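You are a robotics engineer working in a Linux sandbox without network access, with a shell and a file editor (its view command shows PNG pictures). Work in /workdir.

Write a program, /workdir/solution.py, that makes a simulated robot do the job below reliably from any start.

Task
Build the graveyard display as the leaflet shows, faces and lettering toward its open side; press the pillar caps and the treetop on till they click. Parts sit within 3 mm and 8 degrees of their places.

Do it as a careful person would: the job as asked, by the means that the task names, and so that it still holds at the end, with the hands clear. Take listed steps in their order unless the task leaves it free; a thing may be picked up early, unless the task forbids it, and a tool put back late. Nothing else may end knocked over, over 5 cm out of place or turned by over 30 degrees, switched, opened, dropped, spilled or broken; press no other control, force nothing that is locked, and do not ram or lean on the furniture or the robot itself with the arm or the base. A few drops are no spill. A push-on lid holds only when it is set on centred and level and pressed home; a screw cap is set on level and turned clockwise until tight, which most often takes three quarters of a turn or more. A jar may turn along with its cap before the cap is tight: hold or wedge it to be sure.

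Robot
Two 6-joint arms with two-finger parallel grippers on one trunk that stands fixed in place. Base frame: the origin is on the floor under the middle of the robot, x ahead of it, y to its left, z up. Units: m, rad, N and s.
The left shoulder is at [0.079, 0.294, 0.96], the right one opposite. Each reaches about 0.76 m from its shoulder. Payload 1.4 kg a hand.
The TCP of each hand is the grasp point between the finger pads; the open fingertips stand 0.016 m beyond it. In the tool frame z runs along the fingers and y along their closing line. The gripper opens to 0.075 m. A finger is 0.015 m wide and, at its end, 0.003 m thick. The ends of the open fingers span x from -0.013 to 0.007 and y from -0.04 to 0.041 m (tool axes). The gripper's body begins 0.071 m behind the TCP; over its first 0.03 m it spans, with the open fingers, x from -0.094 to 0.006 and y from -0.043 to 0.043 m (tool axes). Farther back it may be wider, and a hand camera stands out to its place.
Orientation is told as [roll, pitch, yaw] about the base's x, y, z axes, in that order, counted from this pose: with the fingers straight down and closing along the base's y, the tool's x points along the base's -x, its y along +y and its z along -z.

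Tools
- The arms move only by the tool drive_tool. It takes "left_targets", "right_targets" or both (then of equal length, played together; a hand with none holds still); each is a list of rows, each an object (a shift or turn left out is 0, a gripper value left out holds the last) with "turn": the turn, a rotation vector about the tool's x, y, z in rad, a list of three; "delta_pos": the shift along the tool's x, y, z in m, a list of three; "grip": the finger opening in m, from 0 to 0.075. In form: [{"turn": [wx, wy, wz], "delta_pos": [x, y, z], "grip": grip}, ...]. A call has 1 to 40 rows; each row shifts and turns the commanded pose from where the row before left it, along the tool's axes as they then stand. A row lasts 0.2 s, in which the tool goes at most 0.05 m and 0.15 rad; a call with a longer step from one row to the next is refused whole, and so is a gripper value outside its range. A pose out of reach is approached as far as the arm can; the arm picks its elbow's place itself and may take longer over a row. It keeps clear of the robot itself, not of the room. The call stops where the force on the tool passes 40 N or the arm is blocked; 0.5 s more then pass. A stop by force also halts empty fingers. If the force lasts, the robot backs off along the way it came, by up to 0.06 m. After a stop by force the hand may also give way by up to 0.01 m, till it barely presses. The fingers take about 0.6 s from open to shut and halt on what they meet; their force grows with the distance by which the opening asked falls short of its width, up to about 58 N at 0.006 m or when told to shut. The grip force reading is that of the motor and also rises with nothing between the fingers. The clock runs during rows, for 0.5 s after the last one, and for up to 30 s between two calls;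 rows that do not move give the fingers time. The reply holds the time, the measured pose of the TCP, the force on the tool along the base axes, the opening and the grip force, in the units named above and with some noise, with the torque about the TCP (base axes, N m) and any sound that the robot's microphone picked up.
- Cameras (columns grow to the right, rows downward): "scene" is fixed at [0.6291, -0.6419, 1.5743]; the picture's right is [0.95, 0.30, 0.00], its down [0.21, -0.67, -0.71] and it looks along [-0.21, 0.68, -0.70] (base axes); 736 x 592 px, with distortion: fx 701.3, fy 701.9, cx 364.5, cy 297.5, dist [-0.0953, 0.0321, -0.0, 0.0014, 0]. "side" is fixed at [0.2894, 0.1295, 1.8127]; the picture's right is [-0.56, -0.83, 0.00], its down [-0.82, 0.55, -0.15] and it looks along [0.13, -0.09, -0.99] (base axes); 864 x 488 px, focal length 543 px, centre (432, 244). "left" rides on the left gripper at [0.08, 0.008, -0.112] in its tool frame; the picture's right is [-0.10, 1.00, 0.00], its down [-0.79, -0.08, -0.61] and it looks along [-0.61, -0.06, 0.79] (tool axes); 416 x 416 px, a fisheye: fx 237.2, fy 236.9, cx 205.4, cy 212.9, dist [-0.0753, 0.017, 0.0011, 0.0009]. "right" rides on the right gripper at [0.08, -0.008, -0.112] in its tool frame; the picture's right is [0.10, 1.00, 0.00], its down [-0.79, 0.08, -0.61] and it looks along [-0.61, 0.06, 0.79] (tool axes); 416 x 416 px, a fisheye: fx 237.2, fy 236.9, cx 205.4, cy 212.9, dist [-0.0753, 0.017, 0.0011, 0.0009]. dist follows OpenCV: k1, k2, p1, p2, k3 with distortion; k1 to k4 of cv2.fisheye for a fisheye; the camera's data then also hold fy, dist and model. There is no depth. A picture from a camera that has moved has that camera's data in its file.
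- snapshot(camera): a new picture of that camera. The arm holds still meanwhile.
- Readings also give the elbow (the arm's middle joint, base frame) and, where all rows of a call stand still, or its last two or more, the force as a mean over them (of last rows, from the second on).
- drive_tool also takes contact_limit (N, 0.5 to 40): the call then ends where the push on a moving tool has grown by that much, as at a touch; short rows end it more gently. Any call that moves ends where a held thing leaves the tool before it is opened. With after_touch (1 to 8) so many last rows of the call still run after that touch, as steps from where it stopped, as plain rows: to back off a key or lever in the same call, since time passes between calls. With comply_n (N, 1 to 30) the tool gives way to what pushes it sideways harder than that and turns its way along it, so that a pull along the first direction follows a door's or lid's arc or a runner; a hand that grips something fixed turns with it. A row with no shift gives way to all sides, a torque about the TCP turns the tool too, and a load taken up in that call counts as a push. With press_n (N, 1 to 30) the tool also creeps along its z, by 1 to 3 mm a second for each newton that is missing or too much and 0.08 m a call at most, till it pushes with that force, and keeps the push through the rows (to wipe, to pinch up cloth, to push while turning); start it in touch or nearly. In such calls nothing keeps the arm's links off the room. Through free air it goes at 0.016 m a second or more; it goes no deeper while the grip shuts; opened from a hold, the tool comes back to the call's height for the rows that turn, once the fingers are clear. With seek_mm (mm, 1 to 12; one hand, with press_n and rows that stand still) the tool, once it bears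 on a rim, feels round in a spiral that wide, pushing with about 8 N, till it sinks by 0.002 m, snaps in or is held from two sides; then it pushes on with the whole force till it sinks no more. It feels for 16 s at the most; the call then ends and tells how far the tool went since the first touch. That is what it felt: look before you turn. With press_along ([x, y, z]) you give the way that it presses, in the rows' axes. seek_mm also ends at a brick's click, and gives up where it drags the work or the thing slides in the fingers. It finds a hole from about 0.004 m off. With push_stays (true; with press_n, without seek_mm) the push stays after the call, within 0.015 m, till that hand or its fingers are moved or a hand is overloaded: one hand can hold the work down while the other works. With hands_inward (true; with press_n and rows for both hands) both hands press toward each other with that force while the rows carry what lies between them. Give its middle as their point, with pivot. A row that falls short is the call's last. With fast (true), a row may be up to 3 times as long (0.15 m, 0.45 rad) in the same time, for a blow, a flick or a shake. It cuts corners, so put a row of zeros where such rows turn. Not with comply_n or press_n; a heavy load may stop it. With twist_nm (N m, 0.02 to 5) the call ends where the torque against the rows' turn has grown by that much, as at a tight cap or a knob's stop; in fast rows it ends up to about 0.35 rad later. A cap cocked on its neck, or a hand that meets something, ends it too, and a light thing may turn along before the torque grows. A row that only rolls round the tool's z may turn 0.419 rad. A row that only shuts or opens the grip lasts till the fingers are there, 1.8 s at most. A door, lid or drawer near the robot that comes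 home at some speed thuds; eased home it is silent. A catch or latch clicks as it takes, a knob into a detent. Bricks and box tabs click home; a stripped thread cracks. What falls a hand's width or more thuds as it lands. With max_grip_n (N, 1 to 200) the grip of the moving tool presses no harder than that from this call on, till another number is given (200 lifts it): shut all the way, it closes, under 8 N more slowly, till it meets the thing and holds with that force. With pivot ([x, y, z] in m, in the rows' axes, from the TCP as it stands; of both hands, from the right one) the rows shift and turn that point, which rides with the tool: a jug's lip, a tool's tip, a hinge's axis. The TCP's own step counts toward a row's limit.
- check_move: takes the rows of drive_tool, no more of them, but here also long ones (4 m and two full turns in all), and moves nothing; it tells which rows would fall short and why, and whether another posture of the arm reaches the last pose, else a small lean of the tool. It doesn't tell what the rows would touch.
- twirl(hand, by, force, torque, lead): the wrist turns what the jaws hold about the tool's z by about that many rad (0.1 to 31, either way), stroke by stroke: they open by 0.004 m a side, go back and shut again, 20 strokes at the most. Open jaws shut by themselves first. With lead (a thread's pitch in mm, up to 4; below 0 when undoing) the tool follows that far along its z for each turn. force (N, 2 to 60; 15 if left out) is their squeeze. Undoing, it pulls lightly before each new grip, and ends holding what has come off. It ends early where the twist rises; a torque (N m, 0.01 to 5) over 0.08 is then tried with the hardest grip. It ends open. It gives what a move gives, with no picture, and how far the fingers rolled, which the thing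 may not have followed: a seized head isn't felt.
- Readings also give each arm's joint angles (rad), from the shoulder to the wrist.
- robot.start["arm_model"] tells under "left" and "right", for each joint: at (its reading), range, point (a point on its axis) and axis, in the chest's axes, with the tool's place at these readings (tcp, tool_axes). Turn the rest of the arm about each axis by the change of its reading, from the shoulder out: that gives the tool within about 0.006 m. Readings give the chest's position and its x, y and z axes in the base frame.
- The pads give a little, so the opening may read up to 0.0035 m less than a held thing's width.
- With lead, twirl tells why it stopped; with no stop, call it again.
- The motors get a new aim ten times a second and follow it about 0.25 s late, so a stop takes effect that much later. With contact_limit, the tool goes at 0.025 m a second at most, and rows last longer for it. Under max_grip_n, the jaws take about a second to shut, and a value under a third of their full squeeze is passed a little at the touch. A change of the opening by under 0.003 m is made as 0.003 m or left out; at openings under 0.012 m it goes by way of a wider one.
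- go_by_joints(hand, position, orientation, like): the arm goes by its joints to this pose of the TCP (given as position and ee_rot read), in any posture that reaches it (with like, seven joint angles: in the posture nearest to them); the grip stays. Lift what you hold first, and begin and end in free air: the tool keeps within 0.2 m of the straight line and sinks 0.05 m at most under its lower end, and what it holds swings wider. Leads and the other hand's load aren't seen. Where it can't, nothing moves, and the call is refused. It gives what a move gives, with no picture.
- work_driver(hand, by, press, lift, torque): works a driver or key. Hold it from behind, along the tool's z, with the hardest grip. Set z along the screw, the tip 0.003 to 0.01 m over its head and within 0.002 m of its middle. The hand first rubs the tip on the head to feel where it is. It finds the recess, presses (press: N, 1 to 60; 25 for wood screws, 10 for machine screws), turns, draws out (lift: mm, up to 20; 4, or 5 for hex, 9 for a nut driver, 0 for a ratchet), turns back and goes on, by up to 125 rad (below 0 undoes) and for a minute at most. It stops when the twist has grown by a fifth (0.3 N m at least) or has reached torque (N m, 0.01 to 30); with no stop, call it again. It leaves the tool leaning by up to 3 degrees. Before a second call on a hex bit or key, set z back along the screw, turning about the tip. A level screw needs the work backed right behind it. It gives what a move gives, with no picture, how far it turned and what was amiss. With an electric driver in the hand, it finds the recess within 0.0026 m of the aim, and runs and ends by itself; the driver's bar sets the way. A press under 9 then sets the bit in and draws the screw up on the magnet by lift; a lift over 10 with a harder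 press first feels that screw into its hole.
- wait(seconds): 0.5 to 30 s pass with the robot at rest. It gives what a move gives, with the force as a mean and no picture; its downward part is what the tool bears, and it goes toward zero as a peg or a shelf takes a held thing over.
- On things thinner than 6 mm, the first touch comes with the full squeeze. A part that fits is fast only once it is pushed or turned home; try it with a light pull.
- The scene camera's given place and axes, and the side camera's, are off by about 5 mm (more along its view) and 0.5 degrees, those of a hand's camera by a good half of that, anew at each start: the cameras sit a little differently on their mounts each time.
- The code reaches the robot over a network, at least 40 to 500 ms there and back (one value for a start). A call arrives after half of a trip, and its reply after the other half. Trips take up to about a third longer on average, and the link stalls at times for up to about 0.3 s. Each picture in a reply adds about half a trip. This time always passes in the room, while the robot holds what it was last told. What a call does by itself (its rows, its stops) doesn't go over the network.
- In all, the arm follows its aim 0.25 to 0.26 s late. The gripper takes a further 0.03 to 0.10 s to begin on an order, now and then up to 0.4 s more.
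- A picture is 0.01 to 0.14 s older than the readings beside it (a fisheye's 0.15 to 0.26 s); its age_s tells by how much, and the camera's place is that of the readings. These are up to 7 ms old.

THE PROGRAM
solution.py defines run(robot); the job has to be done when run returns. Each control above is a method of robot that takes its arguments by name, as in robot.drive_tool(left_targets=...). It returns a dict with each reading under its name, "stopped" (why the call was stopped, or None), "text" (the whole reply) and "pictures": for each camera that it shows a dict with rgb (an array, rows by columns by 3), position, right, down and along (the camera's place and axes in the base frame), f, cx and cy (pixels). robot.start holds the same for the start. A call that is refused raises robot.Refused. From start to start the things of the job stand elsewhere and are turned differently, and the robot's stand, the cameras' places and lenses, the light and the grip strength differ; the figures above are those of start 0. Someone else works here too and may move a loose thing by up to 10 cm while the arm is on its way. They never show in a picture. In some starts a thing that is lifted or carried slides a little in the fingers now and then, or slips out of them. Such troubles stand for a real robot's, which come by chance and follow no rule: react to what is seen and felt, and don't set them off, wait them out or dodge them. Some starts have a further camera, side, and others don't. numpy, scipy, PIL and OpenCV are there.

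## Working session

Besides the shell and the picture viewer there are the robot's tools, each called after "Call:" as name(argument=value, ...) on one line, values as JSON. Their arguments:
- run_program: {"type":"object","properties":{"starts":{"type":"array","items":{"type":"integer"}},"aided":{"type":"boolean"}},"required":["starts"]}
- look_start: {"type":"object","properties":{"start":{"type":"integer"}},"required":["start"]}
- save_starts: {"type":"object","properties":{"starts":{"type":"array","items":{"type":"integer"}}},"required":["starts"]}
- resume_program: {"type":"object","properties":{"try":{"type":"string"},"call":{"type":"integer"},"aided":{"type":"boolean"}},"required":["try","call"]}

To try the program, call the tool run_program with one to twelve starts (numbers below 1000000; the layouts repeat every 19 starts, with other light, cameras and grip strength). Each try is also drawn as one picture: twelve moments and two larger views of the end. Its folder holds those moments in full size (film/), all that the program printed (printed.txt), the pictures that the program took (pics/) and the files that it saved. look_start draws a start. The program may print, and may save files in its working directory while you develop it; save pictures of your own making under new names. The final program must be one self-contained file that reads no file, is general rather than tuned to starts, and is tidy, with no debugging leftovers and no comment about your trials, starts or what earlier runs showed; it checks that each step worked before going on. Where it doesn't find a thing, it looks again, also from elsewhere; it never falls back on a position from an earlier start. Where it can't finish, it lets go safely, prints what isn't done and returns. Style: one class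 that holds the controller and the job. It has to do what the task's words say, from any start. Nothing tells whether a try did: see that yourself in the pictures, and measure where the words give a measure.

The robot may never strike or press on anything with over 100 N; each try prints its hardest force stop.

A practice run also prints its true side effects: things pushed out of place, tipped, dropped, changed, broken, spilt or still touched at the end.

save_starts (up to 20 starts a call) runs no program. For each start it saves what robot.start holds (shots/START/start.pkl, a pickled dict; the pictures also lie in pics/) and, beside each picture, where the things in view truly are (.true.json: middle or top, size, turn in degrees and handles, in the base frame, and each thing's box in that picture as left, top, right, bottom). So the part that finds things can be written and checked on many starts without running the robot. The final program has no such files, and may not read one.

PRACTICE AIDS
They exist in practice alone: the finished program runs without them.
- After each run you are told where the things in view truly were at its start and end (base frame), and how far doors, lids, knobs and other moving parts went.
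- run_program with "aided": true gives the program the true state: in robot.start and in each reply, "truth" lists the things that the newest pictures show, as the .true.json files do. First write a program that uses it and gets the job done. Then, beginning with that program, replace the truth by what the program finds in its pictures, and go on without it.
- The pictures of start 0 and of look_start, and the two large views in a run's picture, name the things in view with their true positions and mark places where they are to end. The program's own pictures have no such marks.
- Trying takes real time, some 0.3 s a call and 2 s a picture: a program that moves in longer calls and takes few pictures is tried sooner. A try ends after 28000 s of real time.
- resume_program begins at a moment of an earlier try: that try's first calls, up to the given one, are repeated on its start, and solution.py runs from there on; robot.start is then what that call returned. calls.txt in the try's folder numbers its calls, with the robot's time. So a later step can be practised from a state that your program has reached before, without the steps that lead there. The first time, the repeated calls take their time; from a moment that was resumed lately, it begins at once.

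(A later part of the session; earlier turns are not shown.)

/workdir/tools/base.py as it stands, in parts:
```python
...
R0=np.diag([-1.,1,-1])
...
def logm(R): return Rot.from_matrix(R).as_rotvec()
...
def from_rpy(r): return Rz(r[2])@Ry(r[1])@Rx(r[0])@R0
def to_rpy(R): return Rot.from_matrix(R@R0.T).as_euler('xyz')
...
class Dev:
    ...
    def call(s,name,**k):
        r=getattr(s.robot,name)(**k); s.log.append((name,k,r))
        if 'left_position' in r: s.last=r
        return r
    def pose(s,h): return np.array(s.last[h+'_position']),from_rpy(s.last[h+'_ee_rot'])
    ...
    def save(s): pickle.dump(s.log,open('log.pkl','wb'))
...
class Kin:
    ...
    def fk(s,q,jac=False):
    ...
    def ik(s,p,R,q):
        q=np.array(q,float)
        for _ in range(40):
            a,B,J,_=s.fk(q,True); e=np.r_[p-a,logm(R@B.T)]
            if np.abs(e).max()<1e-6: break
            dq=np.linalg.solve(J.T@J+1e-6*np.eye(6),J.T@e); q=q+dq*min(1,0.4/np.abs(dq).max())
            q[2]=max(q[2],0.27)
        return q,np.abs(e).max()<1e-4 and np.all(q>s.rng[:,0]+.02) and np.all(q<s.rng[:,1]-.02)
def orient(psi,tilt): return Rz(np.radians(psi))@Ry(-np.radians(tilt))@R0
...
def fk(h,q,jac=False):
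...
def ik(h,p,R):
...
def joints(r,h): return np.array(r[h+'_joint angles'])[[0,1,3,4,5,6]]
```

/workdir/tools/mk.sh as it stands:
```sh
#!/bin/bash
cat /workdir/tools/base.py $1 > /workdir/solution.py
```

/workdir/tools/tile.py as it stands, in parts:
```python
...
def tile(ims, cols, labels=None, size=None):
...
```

```bash
cd /workdir; cat > tmp/v.py <<'EOF'
import sys; sys.path.insert(0,'tools')
from base import *; from tile import tile
L=pickle.load(open('runs/006_start13/log.pkl','rb'))
for i,(n,k,r) in enumerate(L):
    if n=='drive_tool':
        ex=[l for l in r['text'].split('\n') if not (l.startswith(('left_','right_','chest','t:')) or 'joints allow' in l)]
        if ex or r['stopped']: print(i,ex,r['stopped'])
I=[i for i,(n,k,r) in enumerate(L) if n=='snapshot']
def im(i): return list(L[i][2]['pictures'].values())[0]['rgb'][::-1,::-1,::-1]
cv2.imwrite('tmp/a.png',tile([im(i) for i in I[:17]],5,I[:17]))
cv2.imwrite('tmp/b.png',tile([cv2.resize(im(i)[190:400,100:310],None,fx=1.5,fy=1.5,interpolation=cv2.INTER_CUBIC) for i in I[17:]],6,I[17:]))
EOF
python3 tmp/v.py
```

```text
3 ['left hand out of reach, approached as far as the arm can: row 6 (row 6: joint 4 at its end (1 is at the shoulder); short by 0.023 m and 0.105 rad)'] None
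24 ["left hand out of reach, approached as far as the arm can: row 8 (row 8: the arm would meet the robot's body; short by 0.001 m and 0.052 rad)"] None
26 ["left hand out of reach, approached as far as the arm can: row 1 (row 1: the arm would meet the robot's body; short by 0.003 m and 0.087 rad)"] None
32 ["left hand out of reach, approached as far as the arm can: row 1 (row 1: the arm would meet the robot's body; short by 0.004 m and 0.105 rad)"] None
52 ["right hand out of reach, approached as far as the arm can: row 3 (row 3: the arm would meet the robot's body; short by 0.004 m and 0.105 rad)"] None
57 ['right hand out of reach, approached as far as the arm can: row 8 (row 8: joint 4 at its end (1 is at the shoulder); short by 0.006 m and 0.07 rad)'] None
63 ['right hand out of reach, approached as far as the arm can: row 15 (row 15: joint 4 at its end (1 is at the shoulder); short by 0.006 m and 0.105 rad)'] None
85 ['right hand out of reach, approached as far as the arm can: row 3 (row 3: joint 6 at its end (1 is at the shoulder); short by 0.003 m and 0.07 rad)'] None
86 ['right hand out of reach, approached as far as the arm can: row 3 (row 3: joint 6 at its end (1 is at the shoulder); short by 0.031 m and 0.017 rad)'] None
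88 ['right hand out of reach, approached as far as the arm can: row 1 (row 1: joint 6 at its end (1 is at the shoulder); short by 0.002 m and 0.122 rad)'] None
90 ['right hand out of reach, approached as far as the arm can: row 1 (row 1: joint 6 at its end (1 is at the shoulder); short by 0.002 m and 0.122 rad)'] None
92 ['right hand out of reach, approached as far as the arm can: row 1 (row 1: joint 6 at its end (1 is at the shoulder); short by 0.002 m and 0.122 rad)'] None
94 ['right hand out of reach, approached as far as the arm can: row 1 (row 1: joint 6 at its end (1 is at the shoulder); short by 0.001 m and 0.105 rad)'] None
97 ['right hand out of reach, approached as far as the arm can: row 1 (row 1: joint 4 at its end (1 is at the shoulder); short by 0.005 m and 0.07 rad)'] None
100 ['right hand out of reach, approached as far as the arm can: row 3 (row 3: joint 6 at its end (1 is at the shoulder); short by 0.004 m and 0.087 rad)'] None
102 ['right hand out of reach, approached as far as the arm can: row 1 (row 1: joint 6 at its end (1 is at the shoulder); short by 0.001 m and 0.105 rad)'] None
107 ['right hand out of reach, approached as far as the arm can: row 3 (row 3: joint 4 at its end (1 is at the shoulder); short by 0.007 m and 0.017 rad)'] None
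114 ['right hand out of reach, approached as far as the arm can: row 3 (row 3: joint 6 at its end (1 is at the shoulder); short by 0.001 m and 0.122 rad)'] None
```

View /workdir/tmp/a.png

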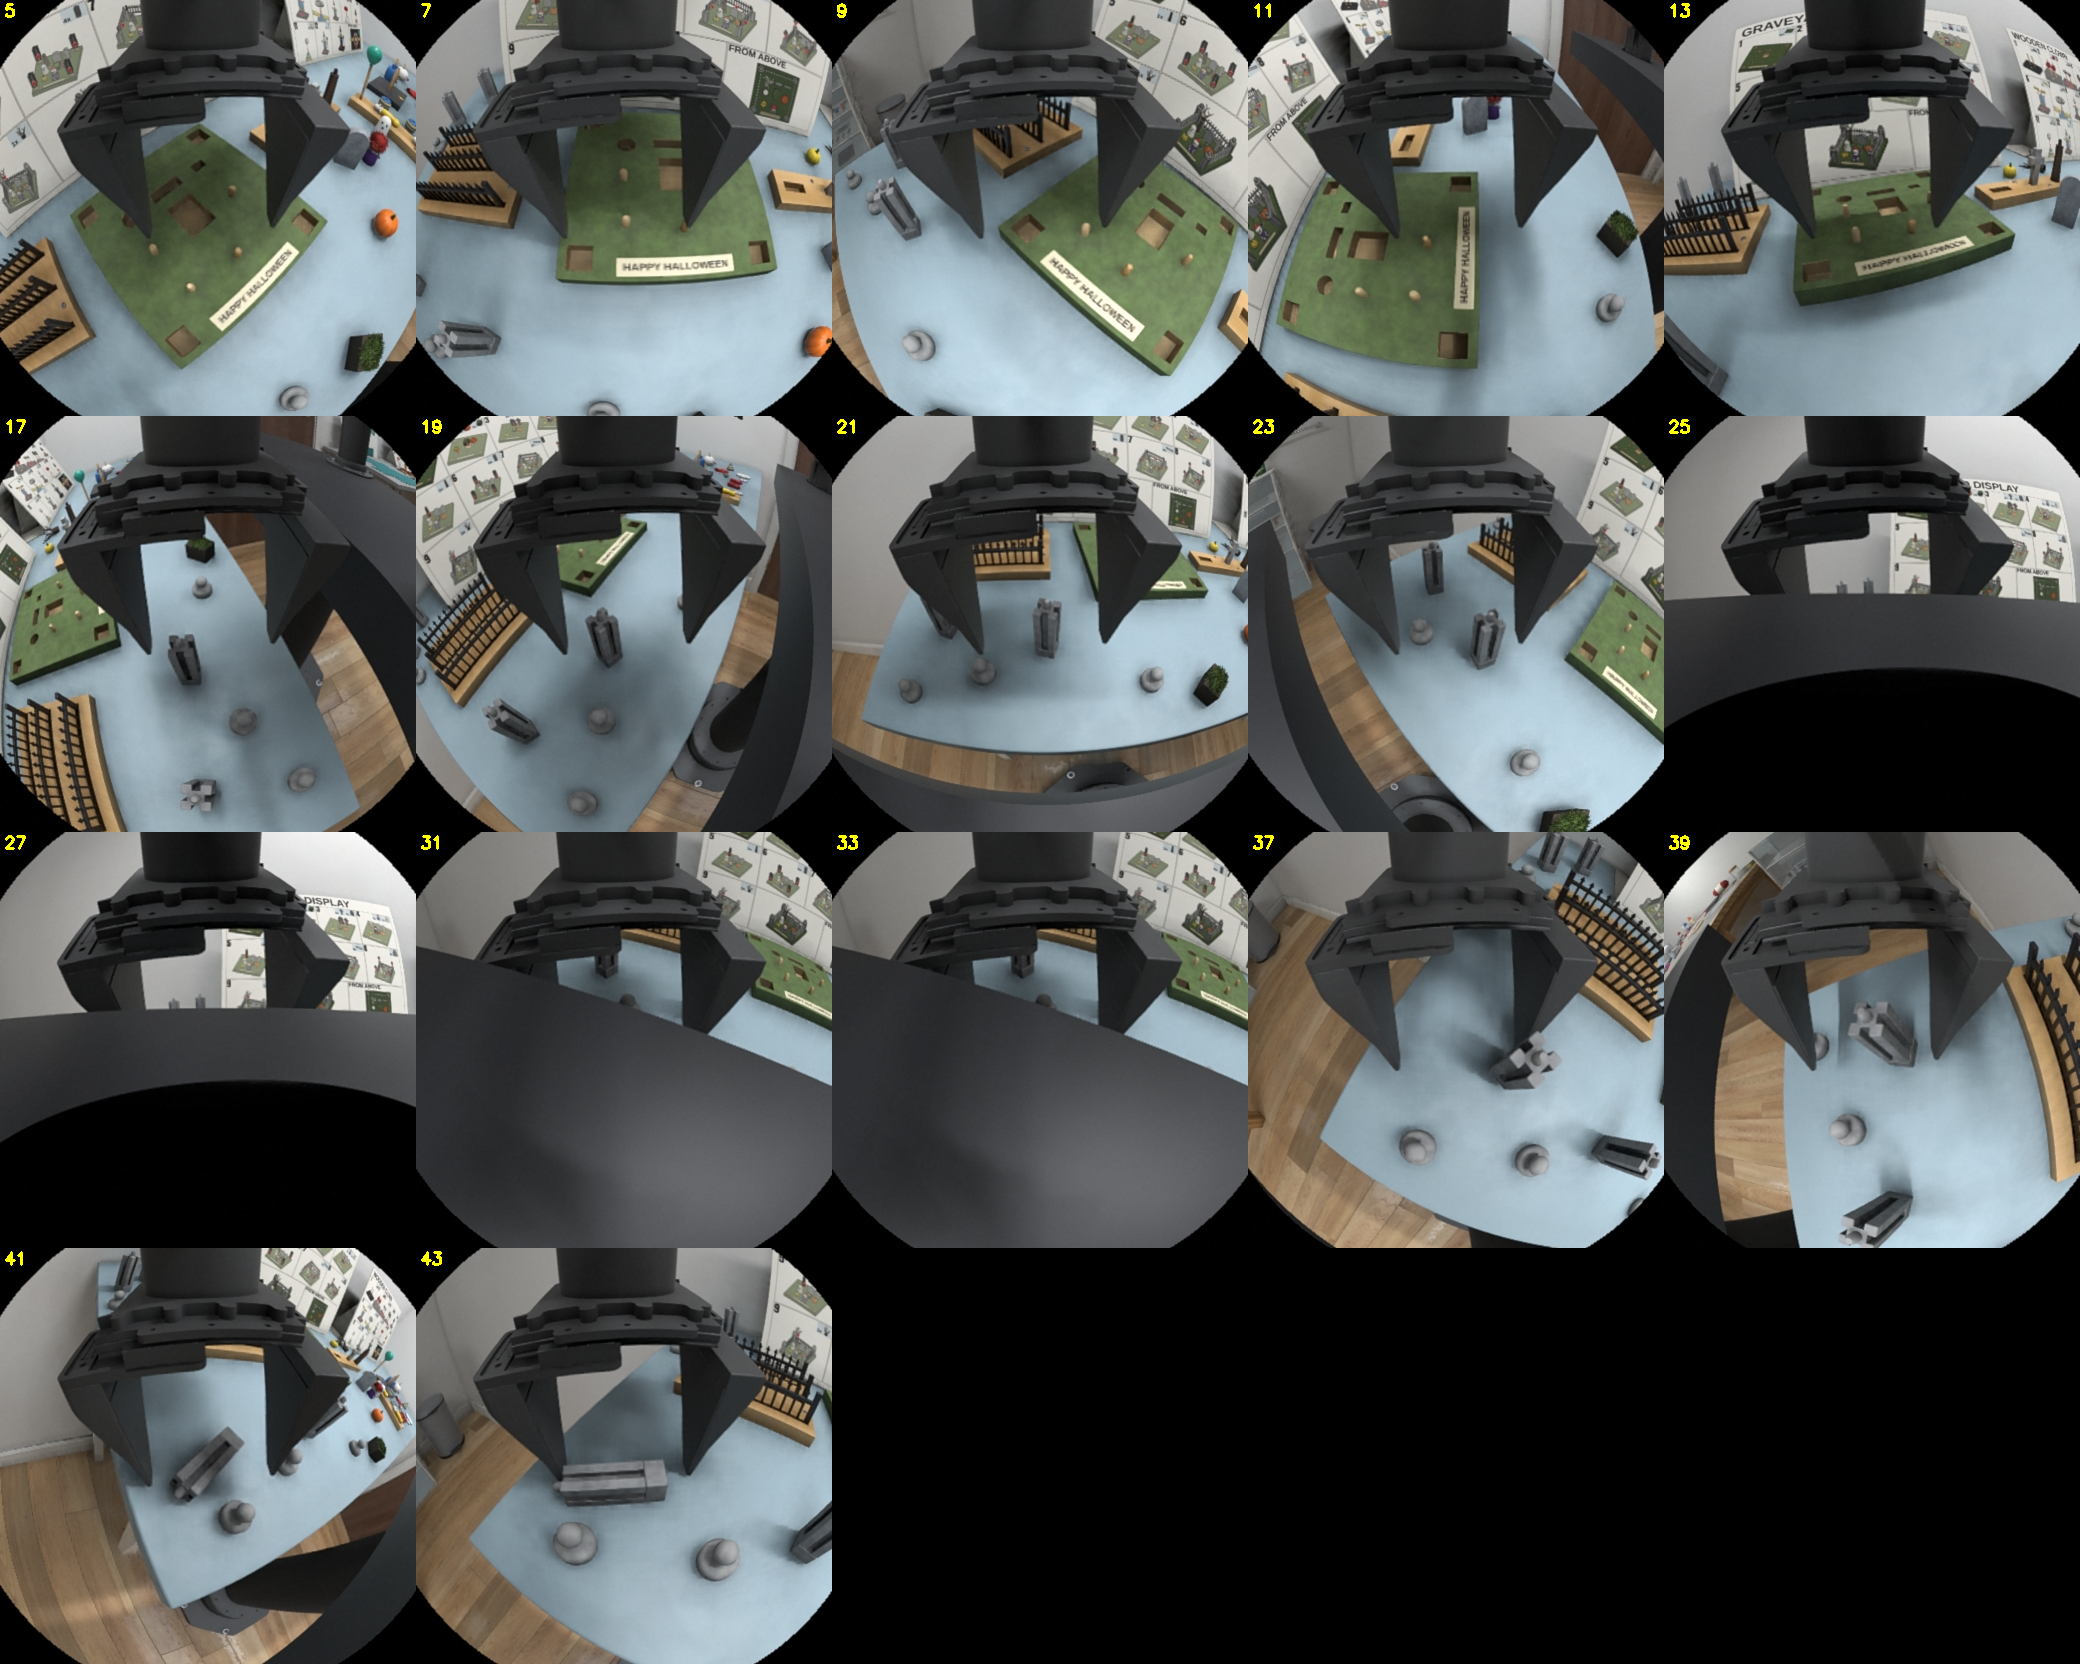

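View /workdir/tmp/b.png

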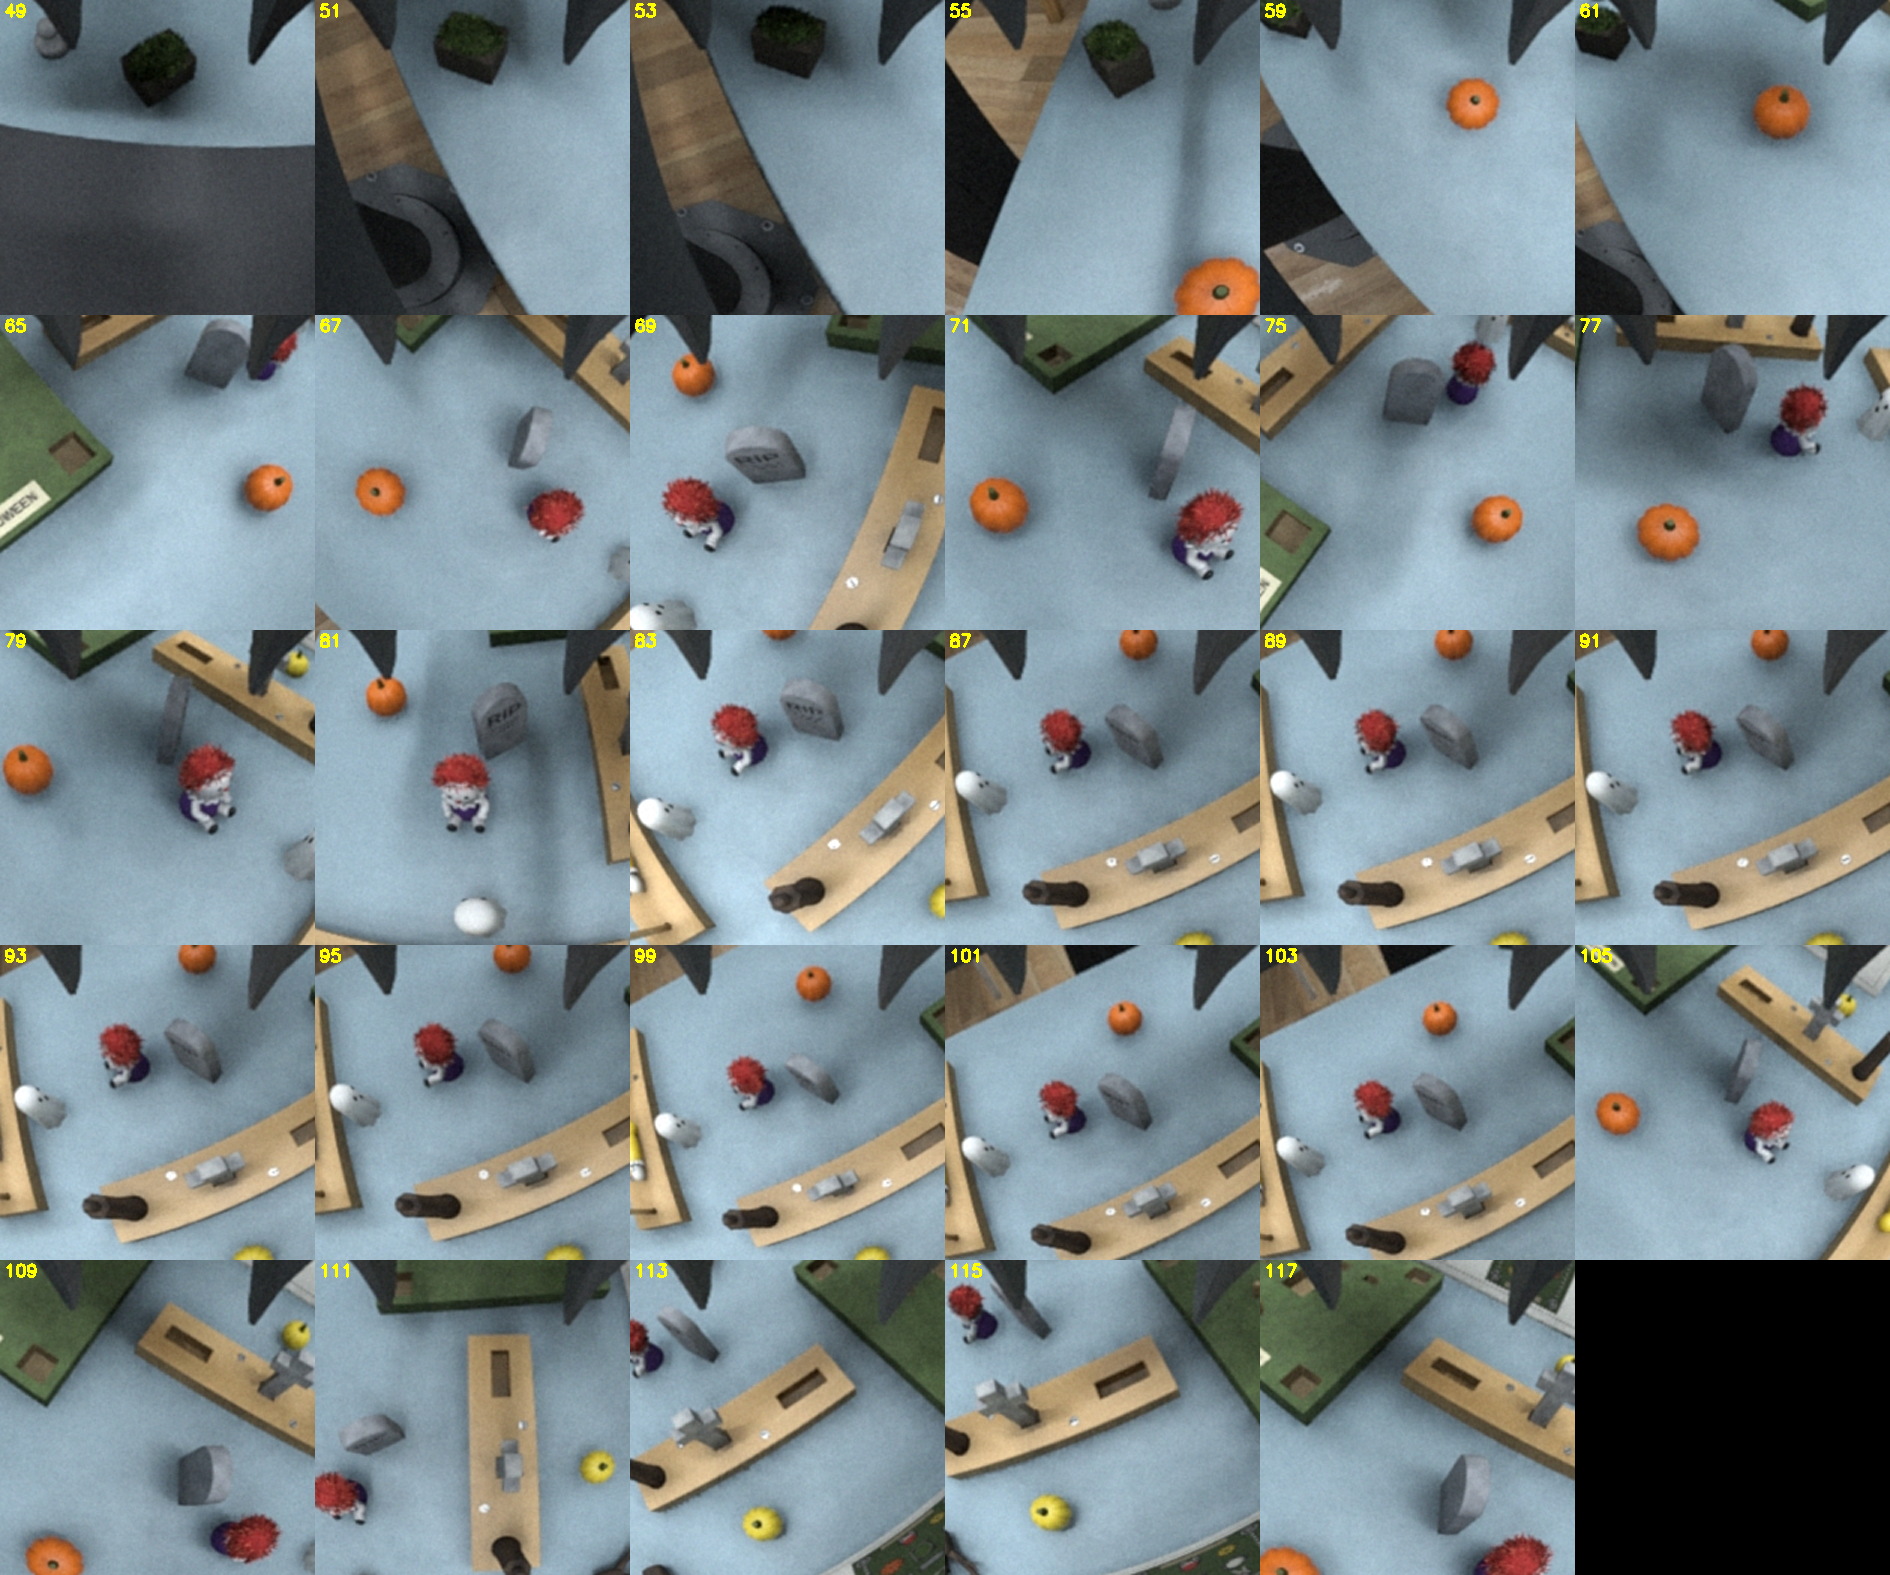

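```bash
cd /workdir
cat >> tools/base.py <<'EOF'
def extra(r): return [l for l in r['text'].split('\n') if not (l.startswith(('left_','right_','chest','t:')) or 'joints allow' in l)]
class Dev2(Dev):
    def jrows(s,h,q1,step=0.04,turn=0.12):
        q0=ik(h,*s.cmd[h])[0]; n=1
        while True:
            P=[s.cmd[h]]+[fk(h,q0+(q1-q0)*i/n) for i in range(1,n+1)]
            rows=[{'delta_pos':(a[1].T@(b[0]-a[0])).tolist(),'turn':logm(a[1].T@b[1]).tolist()} for a,b in zip(P,P[1:])]
            if all(np.linalg.norm(r['delta_pos'])<step and np.linalg.norm(r['turn'])<turn for r in rows): return rows
            n+=1
    def jgo(s,h,q1,hold=0,**k):
        r=s.call('drive_tool',**{h+'_targets':s.jrows(h,q1)+[{}]*hold},**k); s.cmd[h]=fk(h,q1)
        if extra(r): print(len(s.log)-1,extra(r))
        if 'out of reach' in r['text'] or r['stopped']: s.sync(h)
        return r
    def sync(s,h):
        p,R=s.pose(h); p=p+[0.01,0,0.02]
        r=s.call('go_by_joints',hand=h,position=p.tolist(),orientation=to_rpy(R).tolist()); s.cmd[h]=(p,R)
    def pgo(s,h,p,R,**k): return s.jgo(h,ik(h,p,R)[0],**k)
    def err(s,h): return joints(s.last,h)-ik(h,*s.cmd[h])[0]
EOF
cat > tmp/e1.py <<'EOF'
def run(robot):
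    np.set_printoptions(precision=1,suppress=True,linewidth=150)
    d=Dev2(robot); h='left'
    def show(tag):
        print(tag,'t',d.last['t'],'q',joints(d.last,h)*1e3,'err',d.err(h)*1e3,'pos',(d.pose(h)[0]-d.cmd[h][0])*1e3,'F',d.last.get(h+'_mean force'),d.last[h+'_ft_torque'])
    try:
        d.pgo('right',[0.28,-0.42,0.98],R0)
        p=np.array([0.45,0.15,0.88]); R=orient(-20,15); q0=ik(h,p,R)[0]
        d.jgo(h,q0,hold=2); show('go')
        r=d.call('go_by_joints',hand=h,position=p.tolist(),orientation=to_rpy(R).tolist()); print(extra(r)); show('gbj')
        for j in range(6):
            for v in [-40,-20,-10,0,3,6,9,12,9,6,3,0,-3,-6,-9,-12,-15,-18,0]:
                q=q0.copy(); q[j]+=v*1e-3; d.jgo(h,q,hold=2); show(f'j{j} {v}')
    finally: d.save()
EOF
tools/mk.sh tmp/e1.py
```

```text
(no output)
```

Call:
run_program(starts=[13])

```text
start 13: the program ran to its end; ended at 148 s after 117 calls; force stops 0; side effects: none; picture: runs/007_start13/film.png
truly, at the start (base frame, m): display plinth middle [0.376, 0.064, 0.753], turned -86.0 degrees; stone pillar middle [0.293, 0.188, 0.772], turned -106.0 degrees; stone pillar middle [0.313, 0.292, 0.772], turned 161.0 degrees; stone pillar middle [0.544, 0.345, 0.772], turned -51.0 degrees; stone pillar middle [0.59, 0.304, 0.772], turned 29.0 degrees; fence panel middle [0.485, 0.255, 0.766], turned -90.0 degrees; fence panel middle [0.447, 0.255, 0.766], turned -90.0 degrees; fence panel middle [0.409, 0.255, 0.766], turned -90.0 degrees; headstone middle [0.375, -0.125, 0.767], turned 29.0 degrees; stone cross middle [0.45, -0.141, 0.773], turned -90.0 degrees; tree trunk middle [0.45, -0.195, 0.78], turned -90.0 degrees; moss mound middle [0.235, 0.027, 0.753], turned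 -140.0 degrees; orange model pumpkin middle [0.294, -0.089, 0.755], turned -107.0 degrees; yellow model pumpkin middle [0.509, -0.147, 0.752], turned 106.0 degrees; model ghost middle [0.363, -0.236, 0.76], turned -176.0 degrees; tiny doll middle [0.354, -0.168, 0.762], turned -3.0 degrees
truly, at the end (base frame, m): display plinth middle [0.376, 0.064, 0.753], turned -86.0 degrees; stone pillar middle [0.293, 0.188, 0.772], turned -106.0 degrees; stone pillar middle [0.313, 0.292, 0.772], turned 161.0 degrees; stone pillar middle [0.544, 0.345, 0.772], turned -51.0 degrees; stone pillar middle [0.59, 0.304, 0.772], turned 29.0 degrees; fence panel middle [0.485, 0.255, 0.766], turned -90.0 degrees; fence panel middle [0.447, 0.255, 0.766], turned -90.0 degrees; fence panel middle [0.409, 0.255, 0.766], turned -90.0 degrees; headstone middle [0.375, -0.125, 0.767], turned 29.0 degrees; stone cross middle [0.45, -0.141, 0.773], turned -90.0 degrees; tree trunk middle [0.45, -0.195, 0.78], turned -90.0 degrees; moss mound middle [0.235, 0.027, 0.753], turned -140.0 degrees; orange model pumpkin middle [0.294, -0.089, 0.755], turned -107.0 degrees; yellow model pumpkin middle [0.509, -0.147, 0.752], turned 106.0 degrees; model ghost middle [0.363, -0.236, 0.76], turned -176.0 degrees; tiny doll middle [0.354, -0.168, 0.762], turned -3.0 degrees
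, 0.1, -0.05] [-0.03, -0.02, -0.01]
j5 0 t 129.5 q [ 365.  531. 1538.  810. 1573.    3.] err [ -2.2  -1.8   4.1  -3.1  -2.5 -14.5] pos [ 0.2  0.8 -0. ] F [0.6, -0.07, -0.05] [0.0, 0.03, -0.01]
j5 3 t 130.8 q [ 365.  531. 1538.  810. 1573.   12.] err [-2.2 -1.8  4.1 -3.1 -2.5 -8.5] pos [ 0.2  0.4 -0.1] F [0.31, -0.48, -0.15] [-0.02, -0.03, -0.04]
j5 6 t 132.0 q [ 367.  531. 1538.  810. 1573.   12.] err [ -0.2  -1.8   4.1  -3.1  -2.5 -11.5] pos [ 0.3  0.2 -0.1] F [-0.57, 0.33, -0.11] [-0.01, 0.01, -0.01]
j5 9 t 133.2 q [ 367.  531. 1538.  810. 1573.   17.] err [-0.2 -1.8  4.1 -3.1 -2.5 -9.5] pos [-0.1  0.3  0.1] F [0.68, -0.42, -0.19] [0.03, 0.01, -0.03]
j5 12 t 134.5 q [ 367.  531. 1538.  810. 1573.   19.] err [ -0.2  -1.8   4.1  -3.1  -2.5 -10.5] pos [-0.   0.7  0.1] F [0.9, -0.09, 0.06] [0.03, 0.0, 0.0]
j5 9 t 135.8 q [ 367.  531. 1538.  810. 1573.   19.] err [-0.2 -1.8  4.1 -3.1 -2.5 -7.5] pos [-0.1  0.6  0.1] F [0.93, -0.1, -0.01] [0.02, 0.01, -0.01]
j5 6 t 137.0 q [ 365.  531. 1538.  810. 1573.   19.] err [-2.2 -1.8  4.1 -3.1 -2.5 -4.5] pos [-0.   0.7 -0.2] F [-0.19, 0.04, -0.14] [0.06, -0.02, -0.03]
j5 3 t 138.2 q [ 365.  531. 1538.  810. 1573.   17.] err [-2.2 -1.8  4.1 -3.1 -2.5 -3.5] pos [-0.1  0.6 -0.2] F [-0.37, -0.05, 0.18] [0.03, -0.01, 0.03]
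j5 0 t 139.5 q [ 365.  531. 1538.  810. 1573.   17.] err [-2.2 -1.8  4.1 -3.1 -2.5 -0.5] pos [-0.1  0.5 -0.1] F [-0.24, -0.06, -0.5] [-0.03, -0.04, 0.03]
j5 -3 t 140.7 q [ 365.  531. 1538.  810. 1573.   17.] err [-2.2 -1.8  4.1 -3.1 -2.5  2.5] pos [-0.1  0.4 -0.1] F [-0.63, 0.15, 0.12] [-0.01, 0.02, 0.01]
j5 -6 t 142.0 q [ 365.  531. 1538.  810. 1573.   16.] err [-2.2 -1.8  4.1 -3.1 -2.5  4.5] pos [-0.2  0.1 -0.2] F [-0.17, -0.21, 0.32] [-0.02, 0.0, 0.0]
j5 -9 t 143.2 q [ 367.  531. 1538.  810. 1573.   16.] err [-0.2 -1.8  4.1 -3.1 -2.5  7.5] pos [-0.3 -0.4 -0.2] F [0.26, -0.06, 0.22] [0.0, 0.0, 0.03]
j5 -12 t 144.5 q [ 367.  531. 1538.  810. 1573.   16.] err [-0.2 -1.8  4.1 -3.1 -2.5 10.5] pos [-0.4 -0.5 -0.2] F [0.66, -0.07, 0.0] [0.01, -0.04, 0.02]
j5 -15 t 145.7 q [ 367.  531. 1538.  810. 1573.   16.] err [-0.2 -1.8  4.1 -3.1 -2.5 13.5] pos [-0.5 -0.7  0.1] F [-0.15, 0.12, -0.14] [-0.01, -0.01, 0.03]
j5 -18 t 147.0 q [ 367.  531. 1538.  810. 1573.    5.] err [-0.2 -1.8  4.1 -3.1 -2.5  5.5] pos [-0.5 -0.5  0.1] F [0.98, -0.36, 0.04] [0.02, -0.02, 0.02]
j5 0 t 148.2 q [ 367.  531. 1538.  810. 1573.   10.] err [-0.2 -1.8  4.1 -3.1 -2.5 -7.5] pos [-0.2  0.2  0.1] F [-0.11, -0.03, -0.04] [0.01, 0.0, -0.02]
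```

```bash
cd /workdir; head -3 runs/007_start13/printed.txt; python3 - <<'EOF'
import sys,re; sys.path.insert(0,'tools')
from base import *
np.set_printoptions(precision=1,suppress=True,linewidth=200)
L=pickle.load(open('runs/007_start13/log.pkl','rb'))
h='left'; q0=ik(h,np.array([0.45,0.15,0.88]),orient(-20,15))[0]
V=[-40,-20,-10,0,3,6,9,12,9,6,3,0,-3,-6,-9,-12,-15,-18,0]
print('   cmd',np.array(V,float))
for j in range(6):
    rs=[L[4+j*19+i][2] for i in range(19)]
    Q=np.array([ik(h,np.array(r[h+'_position']),from_rpy(r[h+'_ee_rot']))[0]-q0 for r in rs])*1e3
    Q2=np.array([joints(r,h)-q0 for r in rs])*1e3
    print(j,'pos ',Q2[:,j]); print(j,'ik  ',Q[:,j]); print(j,'err ',Q2[:,j]-V)
    T=np.array([fk(h,joints(r,h),True)[2].T@np.r_[r[h+'_mean force'],r[h+'_ft_torque']] for r in rs])
    print(j,'tau*10',T[:,j]*10)
L=pickle.load(open('runs/006_start13/log.pkl','rb'))
last=None
for i,(n,k,r) in enumerate(L):
    for t in r.get('truth',[]) if isinstance(r.get('truth'),list) else r['truth']['things']:
        if 'plinth' in t['name'] and t['centre']!=last: last=t['centre']; print(i,n,t, r.get('left_position'), r.get('right_position'))
EOF
```

```text
go t 4.7 q [ 368.  515. 1552.  817. 1576.   23.] err [  0.8 -17.8  18.1   3.9   0.5   5.5] pos [-5.   1.5  2.4] F [-1.63, 0.42, -0.17] [0.01, 0.02, 0.03]
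[]
gbj t 5.5 q [ 370.  515. 1548.  817. 1576.   23.] err [  2.8 -17.8  14.1   3.9   0.5   5.5] pos [-4.1  0.3  3. ] F None [0.03, 0.04, -0.01]
   cmd [-40. -20. -10.   0.   3.   6.   9.  12.   9.   6.   3.   0.  -3.  -6.  -9. -12. -15. -18.   0.]
0 pos  [-34.2 -27.2 -14.2  -6.2  -0.2  -0.2   6.8   7.8   7.8   6.8   4.8   2.8   0.8  -2.2  -4.2  -7.2  -9.2 -13.2  -6.2]
0 ik   [-35.  -26.4 -14.   -5.8  -0.8  -0.6   5.7   9.    8.7   7.8   4.6   2.9   1.   -2.   -4.5  -7.2  -9.9 -12.7  -5.4]
0 err  [ 5.8 -7.2 -4.2 -6.2 -3.2 -6.2 -2.2 -4.2 -1.2  0.8  1.8  2.8  3.8  3.8  4.8  4.8  5.8  4.8 -6.2]
0 tau*10 [ 0.7 -1.9 -1.5 -0.6  0.7 -1.8 -0.3  0.9 -1.2 -0.  -0.2  0.1  0.7  1.4  1.1  1.1  1.4  2.  -2.1]
1 pos  [-14.8 -12.8 -12.8 -10.8 -10.8 -10.8   1.2   1.2   1.2   1.2   1.2  -0.8  -0.8  -0.8  -0.8  -0.8  -0.8  -1.8  -0.8]
1 ik   [-13.6 -14.3 -13.5 -11.  -11.  -10.5   0.4   0.4   0.5   0.5   0.8   0.7  -0.5  -0.5  -1.1  -1.5  -1.2  -2.1  -1.2]
1 err  [ 25.2   7.2  -2.8 -10.8 -13.8 -16.8  -7.8 -10.8  -7.8  -4.8  -1.8  -0.8   2.2   5.2   8.2  11.2  14.2  16.2  -0.8]
1 tau*10 [ 3.4  0.   1.2  1.4 -0.7 -2.7  3.2 -2.3  1.9  1.8 -0.1  1.9 -2.2 -0.5  0.1  1.5  2.5 -0.7 -0.8]
2 pos  [-29.9 -25.9 -13.9  -6.9   0.1   7.1   7.1  14.1  14.1  14.1  11.1   7.1   5.1   0.1   0.1  -8.9  -8.9  -8.9  -6.9]
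2 ik   [-28.5 -25.4 -15.3  -7.6   0.6   4.6   5.2  13.4  13.4  12.3   8.9   9.5   4.6   0.3  -0.3  -6.9  -7.8  -8.2  -5.8]
2 err  [10.1 -5.9 -3.9 -6.9 -2.9  1.1 -1.9  2.1  5.1  8.1  8.1  7.1  8.1  6.1  9.1  3.1  6.1  9.1 -6.9]
2 tau*10 [ 6.3 -2.1  0.8 -4.2 -2.9 -5.2 -1.2 -2.5  5.7  1.4  4.   2.   6.   4.4  4.6  3.5  0.7  3.9 -1.6]
3 pos  [-26.1 -26.1 -21.1  -7.1  -7.1   1.9   1.9   3.9   3.9   3.9   3.9   3.9   1.9   1.9   1.9   1.9  -8.1 -10.1  -3.1]
3 ik   [-27.6 -25.2 -20.3  -6.3  -6.5   0.3   0.4   4.3   3.9   4.4   4.4   4.2   3.6   3.7   0.8   0.8  -9.2  -9.6  -3. ]
3 err  [ 13.9  -6.1 -11.1  -7.1 -10.1  -4.1  -7.1  -8.1  -5.1  -2.1   0.9   3.9   4.9   7.9  10.9  13.9   6.9   7.9  -3.1]
3 tau*10 [ 0.  -3.1 -1.8 -0.1 -2.3  0.9 -2.4 -1.4  1.6  0.3 -0.2  2.   1.6  1.5  2.5  2.  -1.4  1.2 -0. ]
4 pos  [-27.5 -23.5 -22.5  -6.5  -6.5  -6.5  -1.5  -1.5   0.5   0.5  -1.5  -1.5  -1.5  -1.5  -4.5  -4.5  -4.5  -4.5  -2.5]
4 ik   [-26.  -22.8 -23.1  -6.9  -7.2  -7.   -0.1  -0.3  -0.3  -0.1  -2.2  -2.   -2.1  -1.9  -5.1  -5.   -4.9  -4.9  -3.1]
4 err  [ 12.5  -3.5 -12.5  -6.5  -9.5 -12.5 -10.5 -13.5  -8.5  -5.5  -4.5  -1.5   1.5   4.5   4.5   7.5  10.5  13.5  -2.5]
4 tau*10 [ 0.7 -0.2  0.1  0.5 -0.1  0.2 -0.1 -0.3 -0.2 -0.1 -0.4  0.4  0.3  0.8 -0.8  0.1  0.6  0.4 -0.3]
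5 pos  [-31.5 -24.5 -22.5 -14.5  -5.5  -5.5  -0.5   1.5   1.5   1.5  -0.5  -0.5  -0.5  -1.5  -1.5  -1.5  -1.5 -12.5  -7.5]
5 ik   [-31.9 -25.  -23.3 -14.6  -7.3  -6.7   1.2   2.5   2.5   1.8   1.8   1.8   1.8  -1.3  -0.5  -0.5  -2.2 -11.8  -7.7]
5 err  [  8.5  -4.5 -12.5 -14.5  -8.5 -11.5  -9.5 -10.5  -7.5  -4.5  -3.5  -0.5   2.5   4.5   7.5  10.5  13.5   5.5  -7.5]
5 tau*10 [-0.1  0.3 -0.1 -0.1 -0.2 -0.1 -0.3 -0.2 -0.2 -0.4  0.3  0.4  0.2  0.2  0.3  0.1  0.3  0.1 -0.2]
0 start {'name': 'display plinth', 'centre': [0.376, 0.064, 0.753], 'size': [0.168, 0.168, 0.027], 'yaw': -86.0, 'tilt': 0, 'foot_top_z': [0.74, 0.767]} [0.3074, 0.1341, 0.9587] [0.3225, -0.0927, 0.9589]
4 drive_tool {'name': 'display plinth', 'centre': [0.433, 0.057, 0.753], 'size': [0.168, 0.168, 0.027], 'yaw': -86.0, 'tilt': 0, 'foot_top_z': [0.74, 0.767]} [0.3943, 0.0565, 0.8072] [0.2793, -0.4202, 0.9776]
5 snapshot {'name': 'display plinth', 'centre': [0.435, 0.057, 0.753], 'size': [0.168, 0.168, 0.027], 'yaw': -86.0, 'tilt': 0, 'foot_top_z': [0.74, 0.767]} None None
6 drive_tool {'name': 'display plinth', 'centre': [0.445, 0.055, 0.753], 'size': [0.168, 0.168, 0.027], 'yaw': -86.0, 'tilt': 0, 'foot_top_z': [0.74, 0.767]} [0.3921, 0.0867, 0.7928] [0.2794, -0.4203, 0.9777]
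```

```bash
cd /workdir
cat >> tools/base.py <<'EOF'
def qpath(d,h,qs,hold=0,**k):
    P=[d.cmd[h]]+[fk(h,q) for q in qs]
    rows=[{'delta_pos':(a[1].T@(b[0]-a[0])).tolist(),'turn':logm(a[1].T@b[1]).tolist()} for a,b in zip(P,P[1:])]
    r=d.call('drive_tool',**{h+'_targets':rows+[{}]*hold},**k); d.cmd[h]=P[-1]
    if extra(r): print(extra(r))
    return r
EOF
cat > tmp/e1.py <<'EOF'
def run(robot):
    np.set_printoptions(precision=1,suppress=True,linewidth=150)
    d=Dev2(robot); h='left'; rng=np.random.default_rng(0)
    try:
        d.pgo('right',[0.28,-0.42,0.98],R0)
        p=np.array([0.45,0.15,0.90]); R=orient(-20,15); q0=ik(h,p,R)[0]
        d.jgo(h,q0,hold=2)
        sg=np.array([1,1,-1,1,1,1])
        def trial(tag,seq,s):
            E=[];X=[]
            for rep in range(7):
                q=q0+rng.uniform(-.008,.008,6)
                qpath(d,h,[q-s*sg*a*1e-3 for a in seq],hold=0)
                E.append((ik(h,*d.pose(h))[0]-q)*1e3); X.append((d.pose(h)[0]-d.cmd[h][0])*1e3)
            E=np.array(E[1:]); X=np.array(X[1:])
            print(tag,s,'mean',E.mean(0),'sd',E.std(0,ddof=1),'pos',X.mean(0),X.std(0,ddof=1))
        for s in (1,-1):
            trial('1row',[30,60,60,0],s)
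            trial('2row',[30,60,60,30,0],s)
            trial('4row',[30,60,60,45,30,15,0],s)
            trial('8row',[30,60,60]+list(np.linspace(60,0,9)[1:]),s)
            trial('16row',[30,60,60]+list(np.linspace(60,0,17)[1:]),s)
            trial('ease',[30,60,60,35,18,8,3,0],s)
            trial('dither',[30,-30,26,-22,19,-16,13,-11,9,-7,5,-3,0],s)
            trial('dither2',[30,30,-30,-30,24,24,-19,-19,15,15,-11,-11,8,8,-5,-5,0],s)
    finally: d.save()
EOF
tools/mk.sh tmp/e1.py
```

```text
(no output)
```

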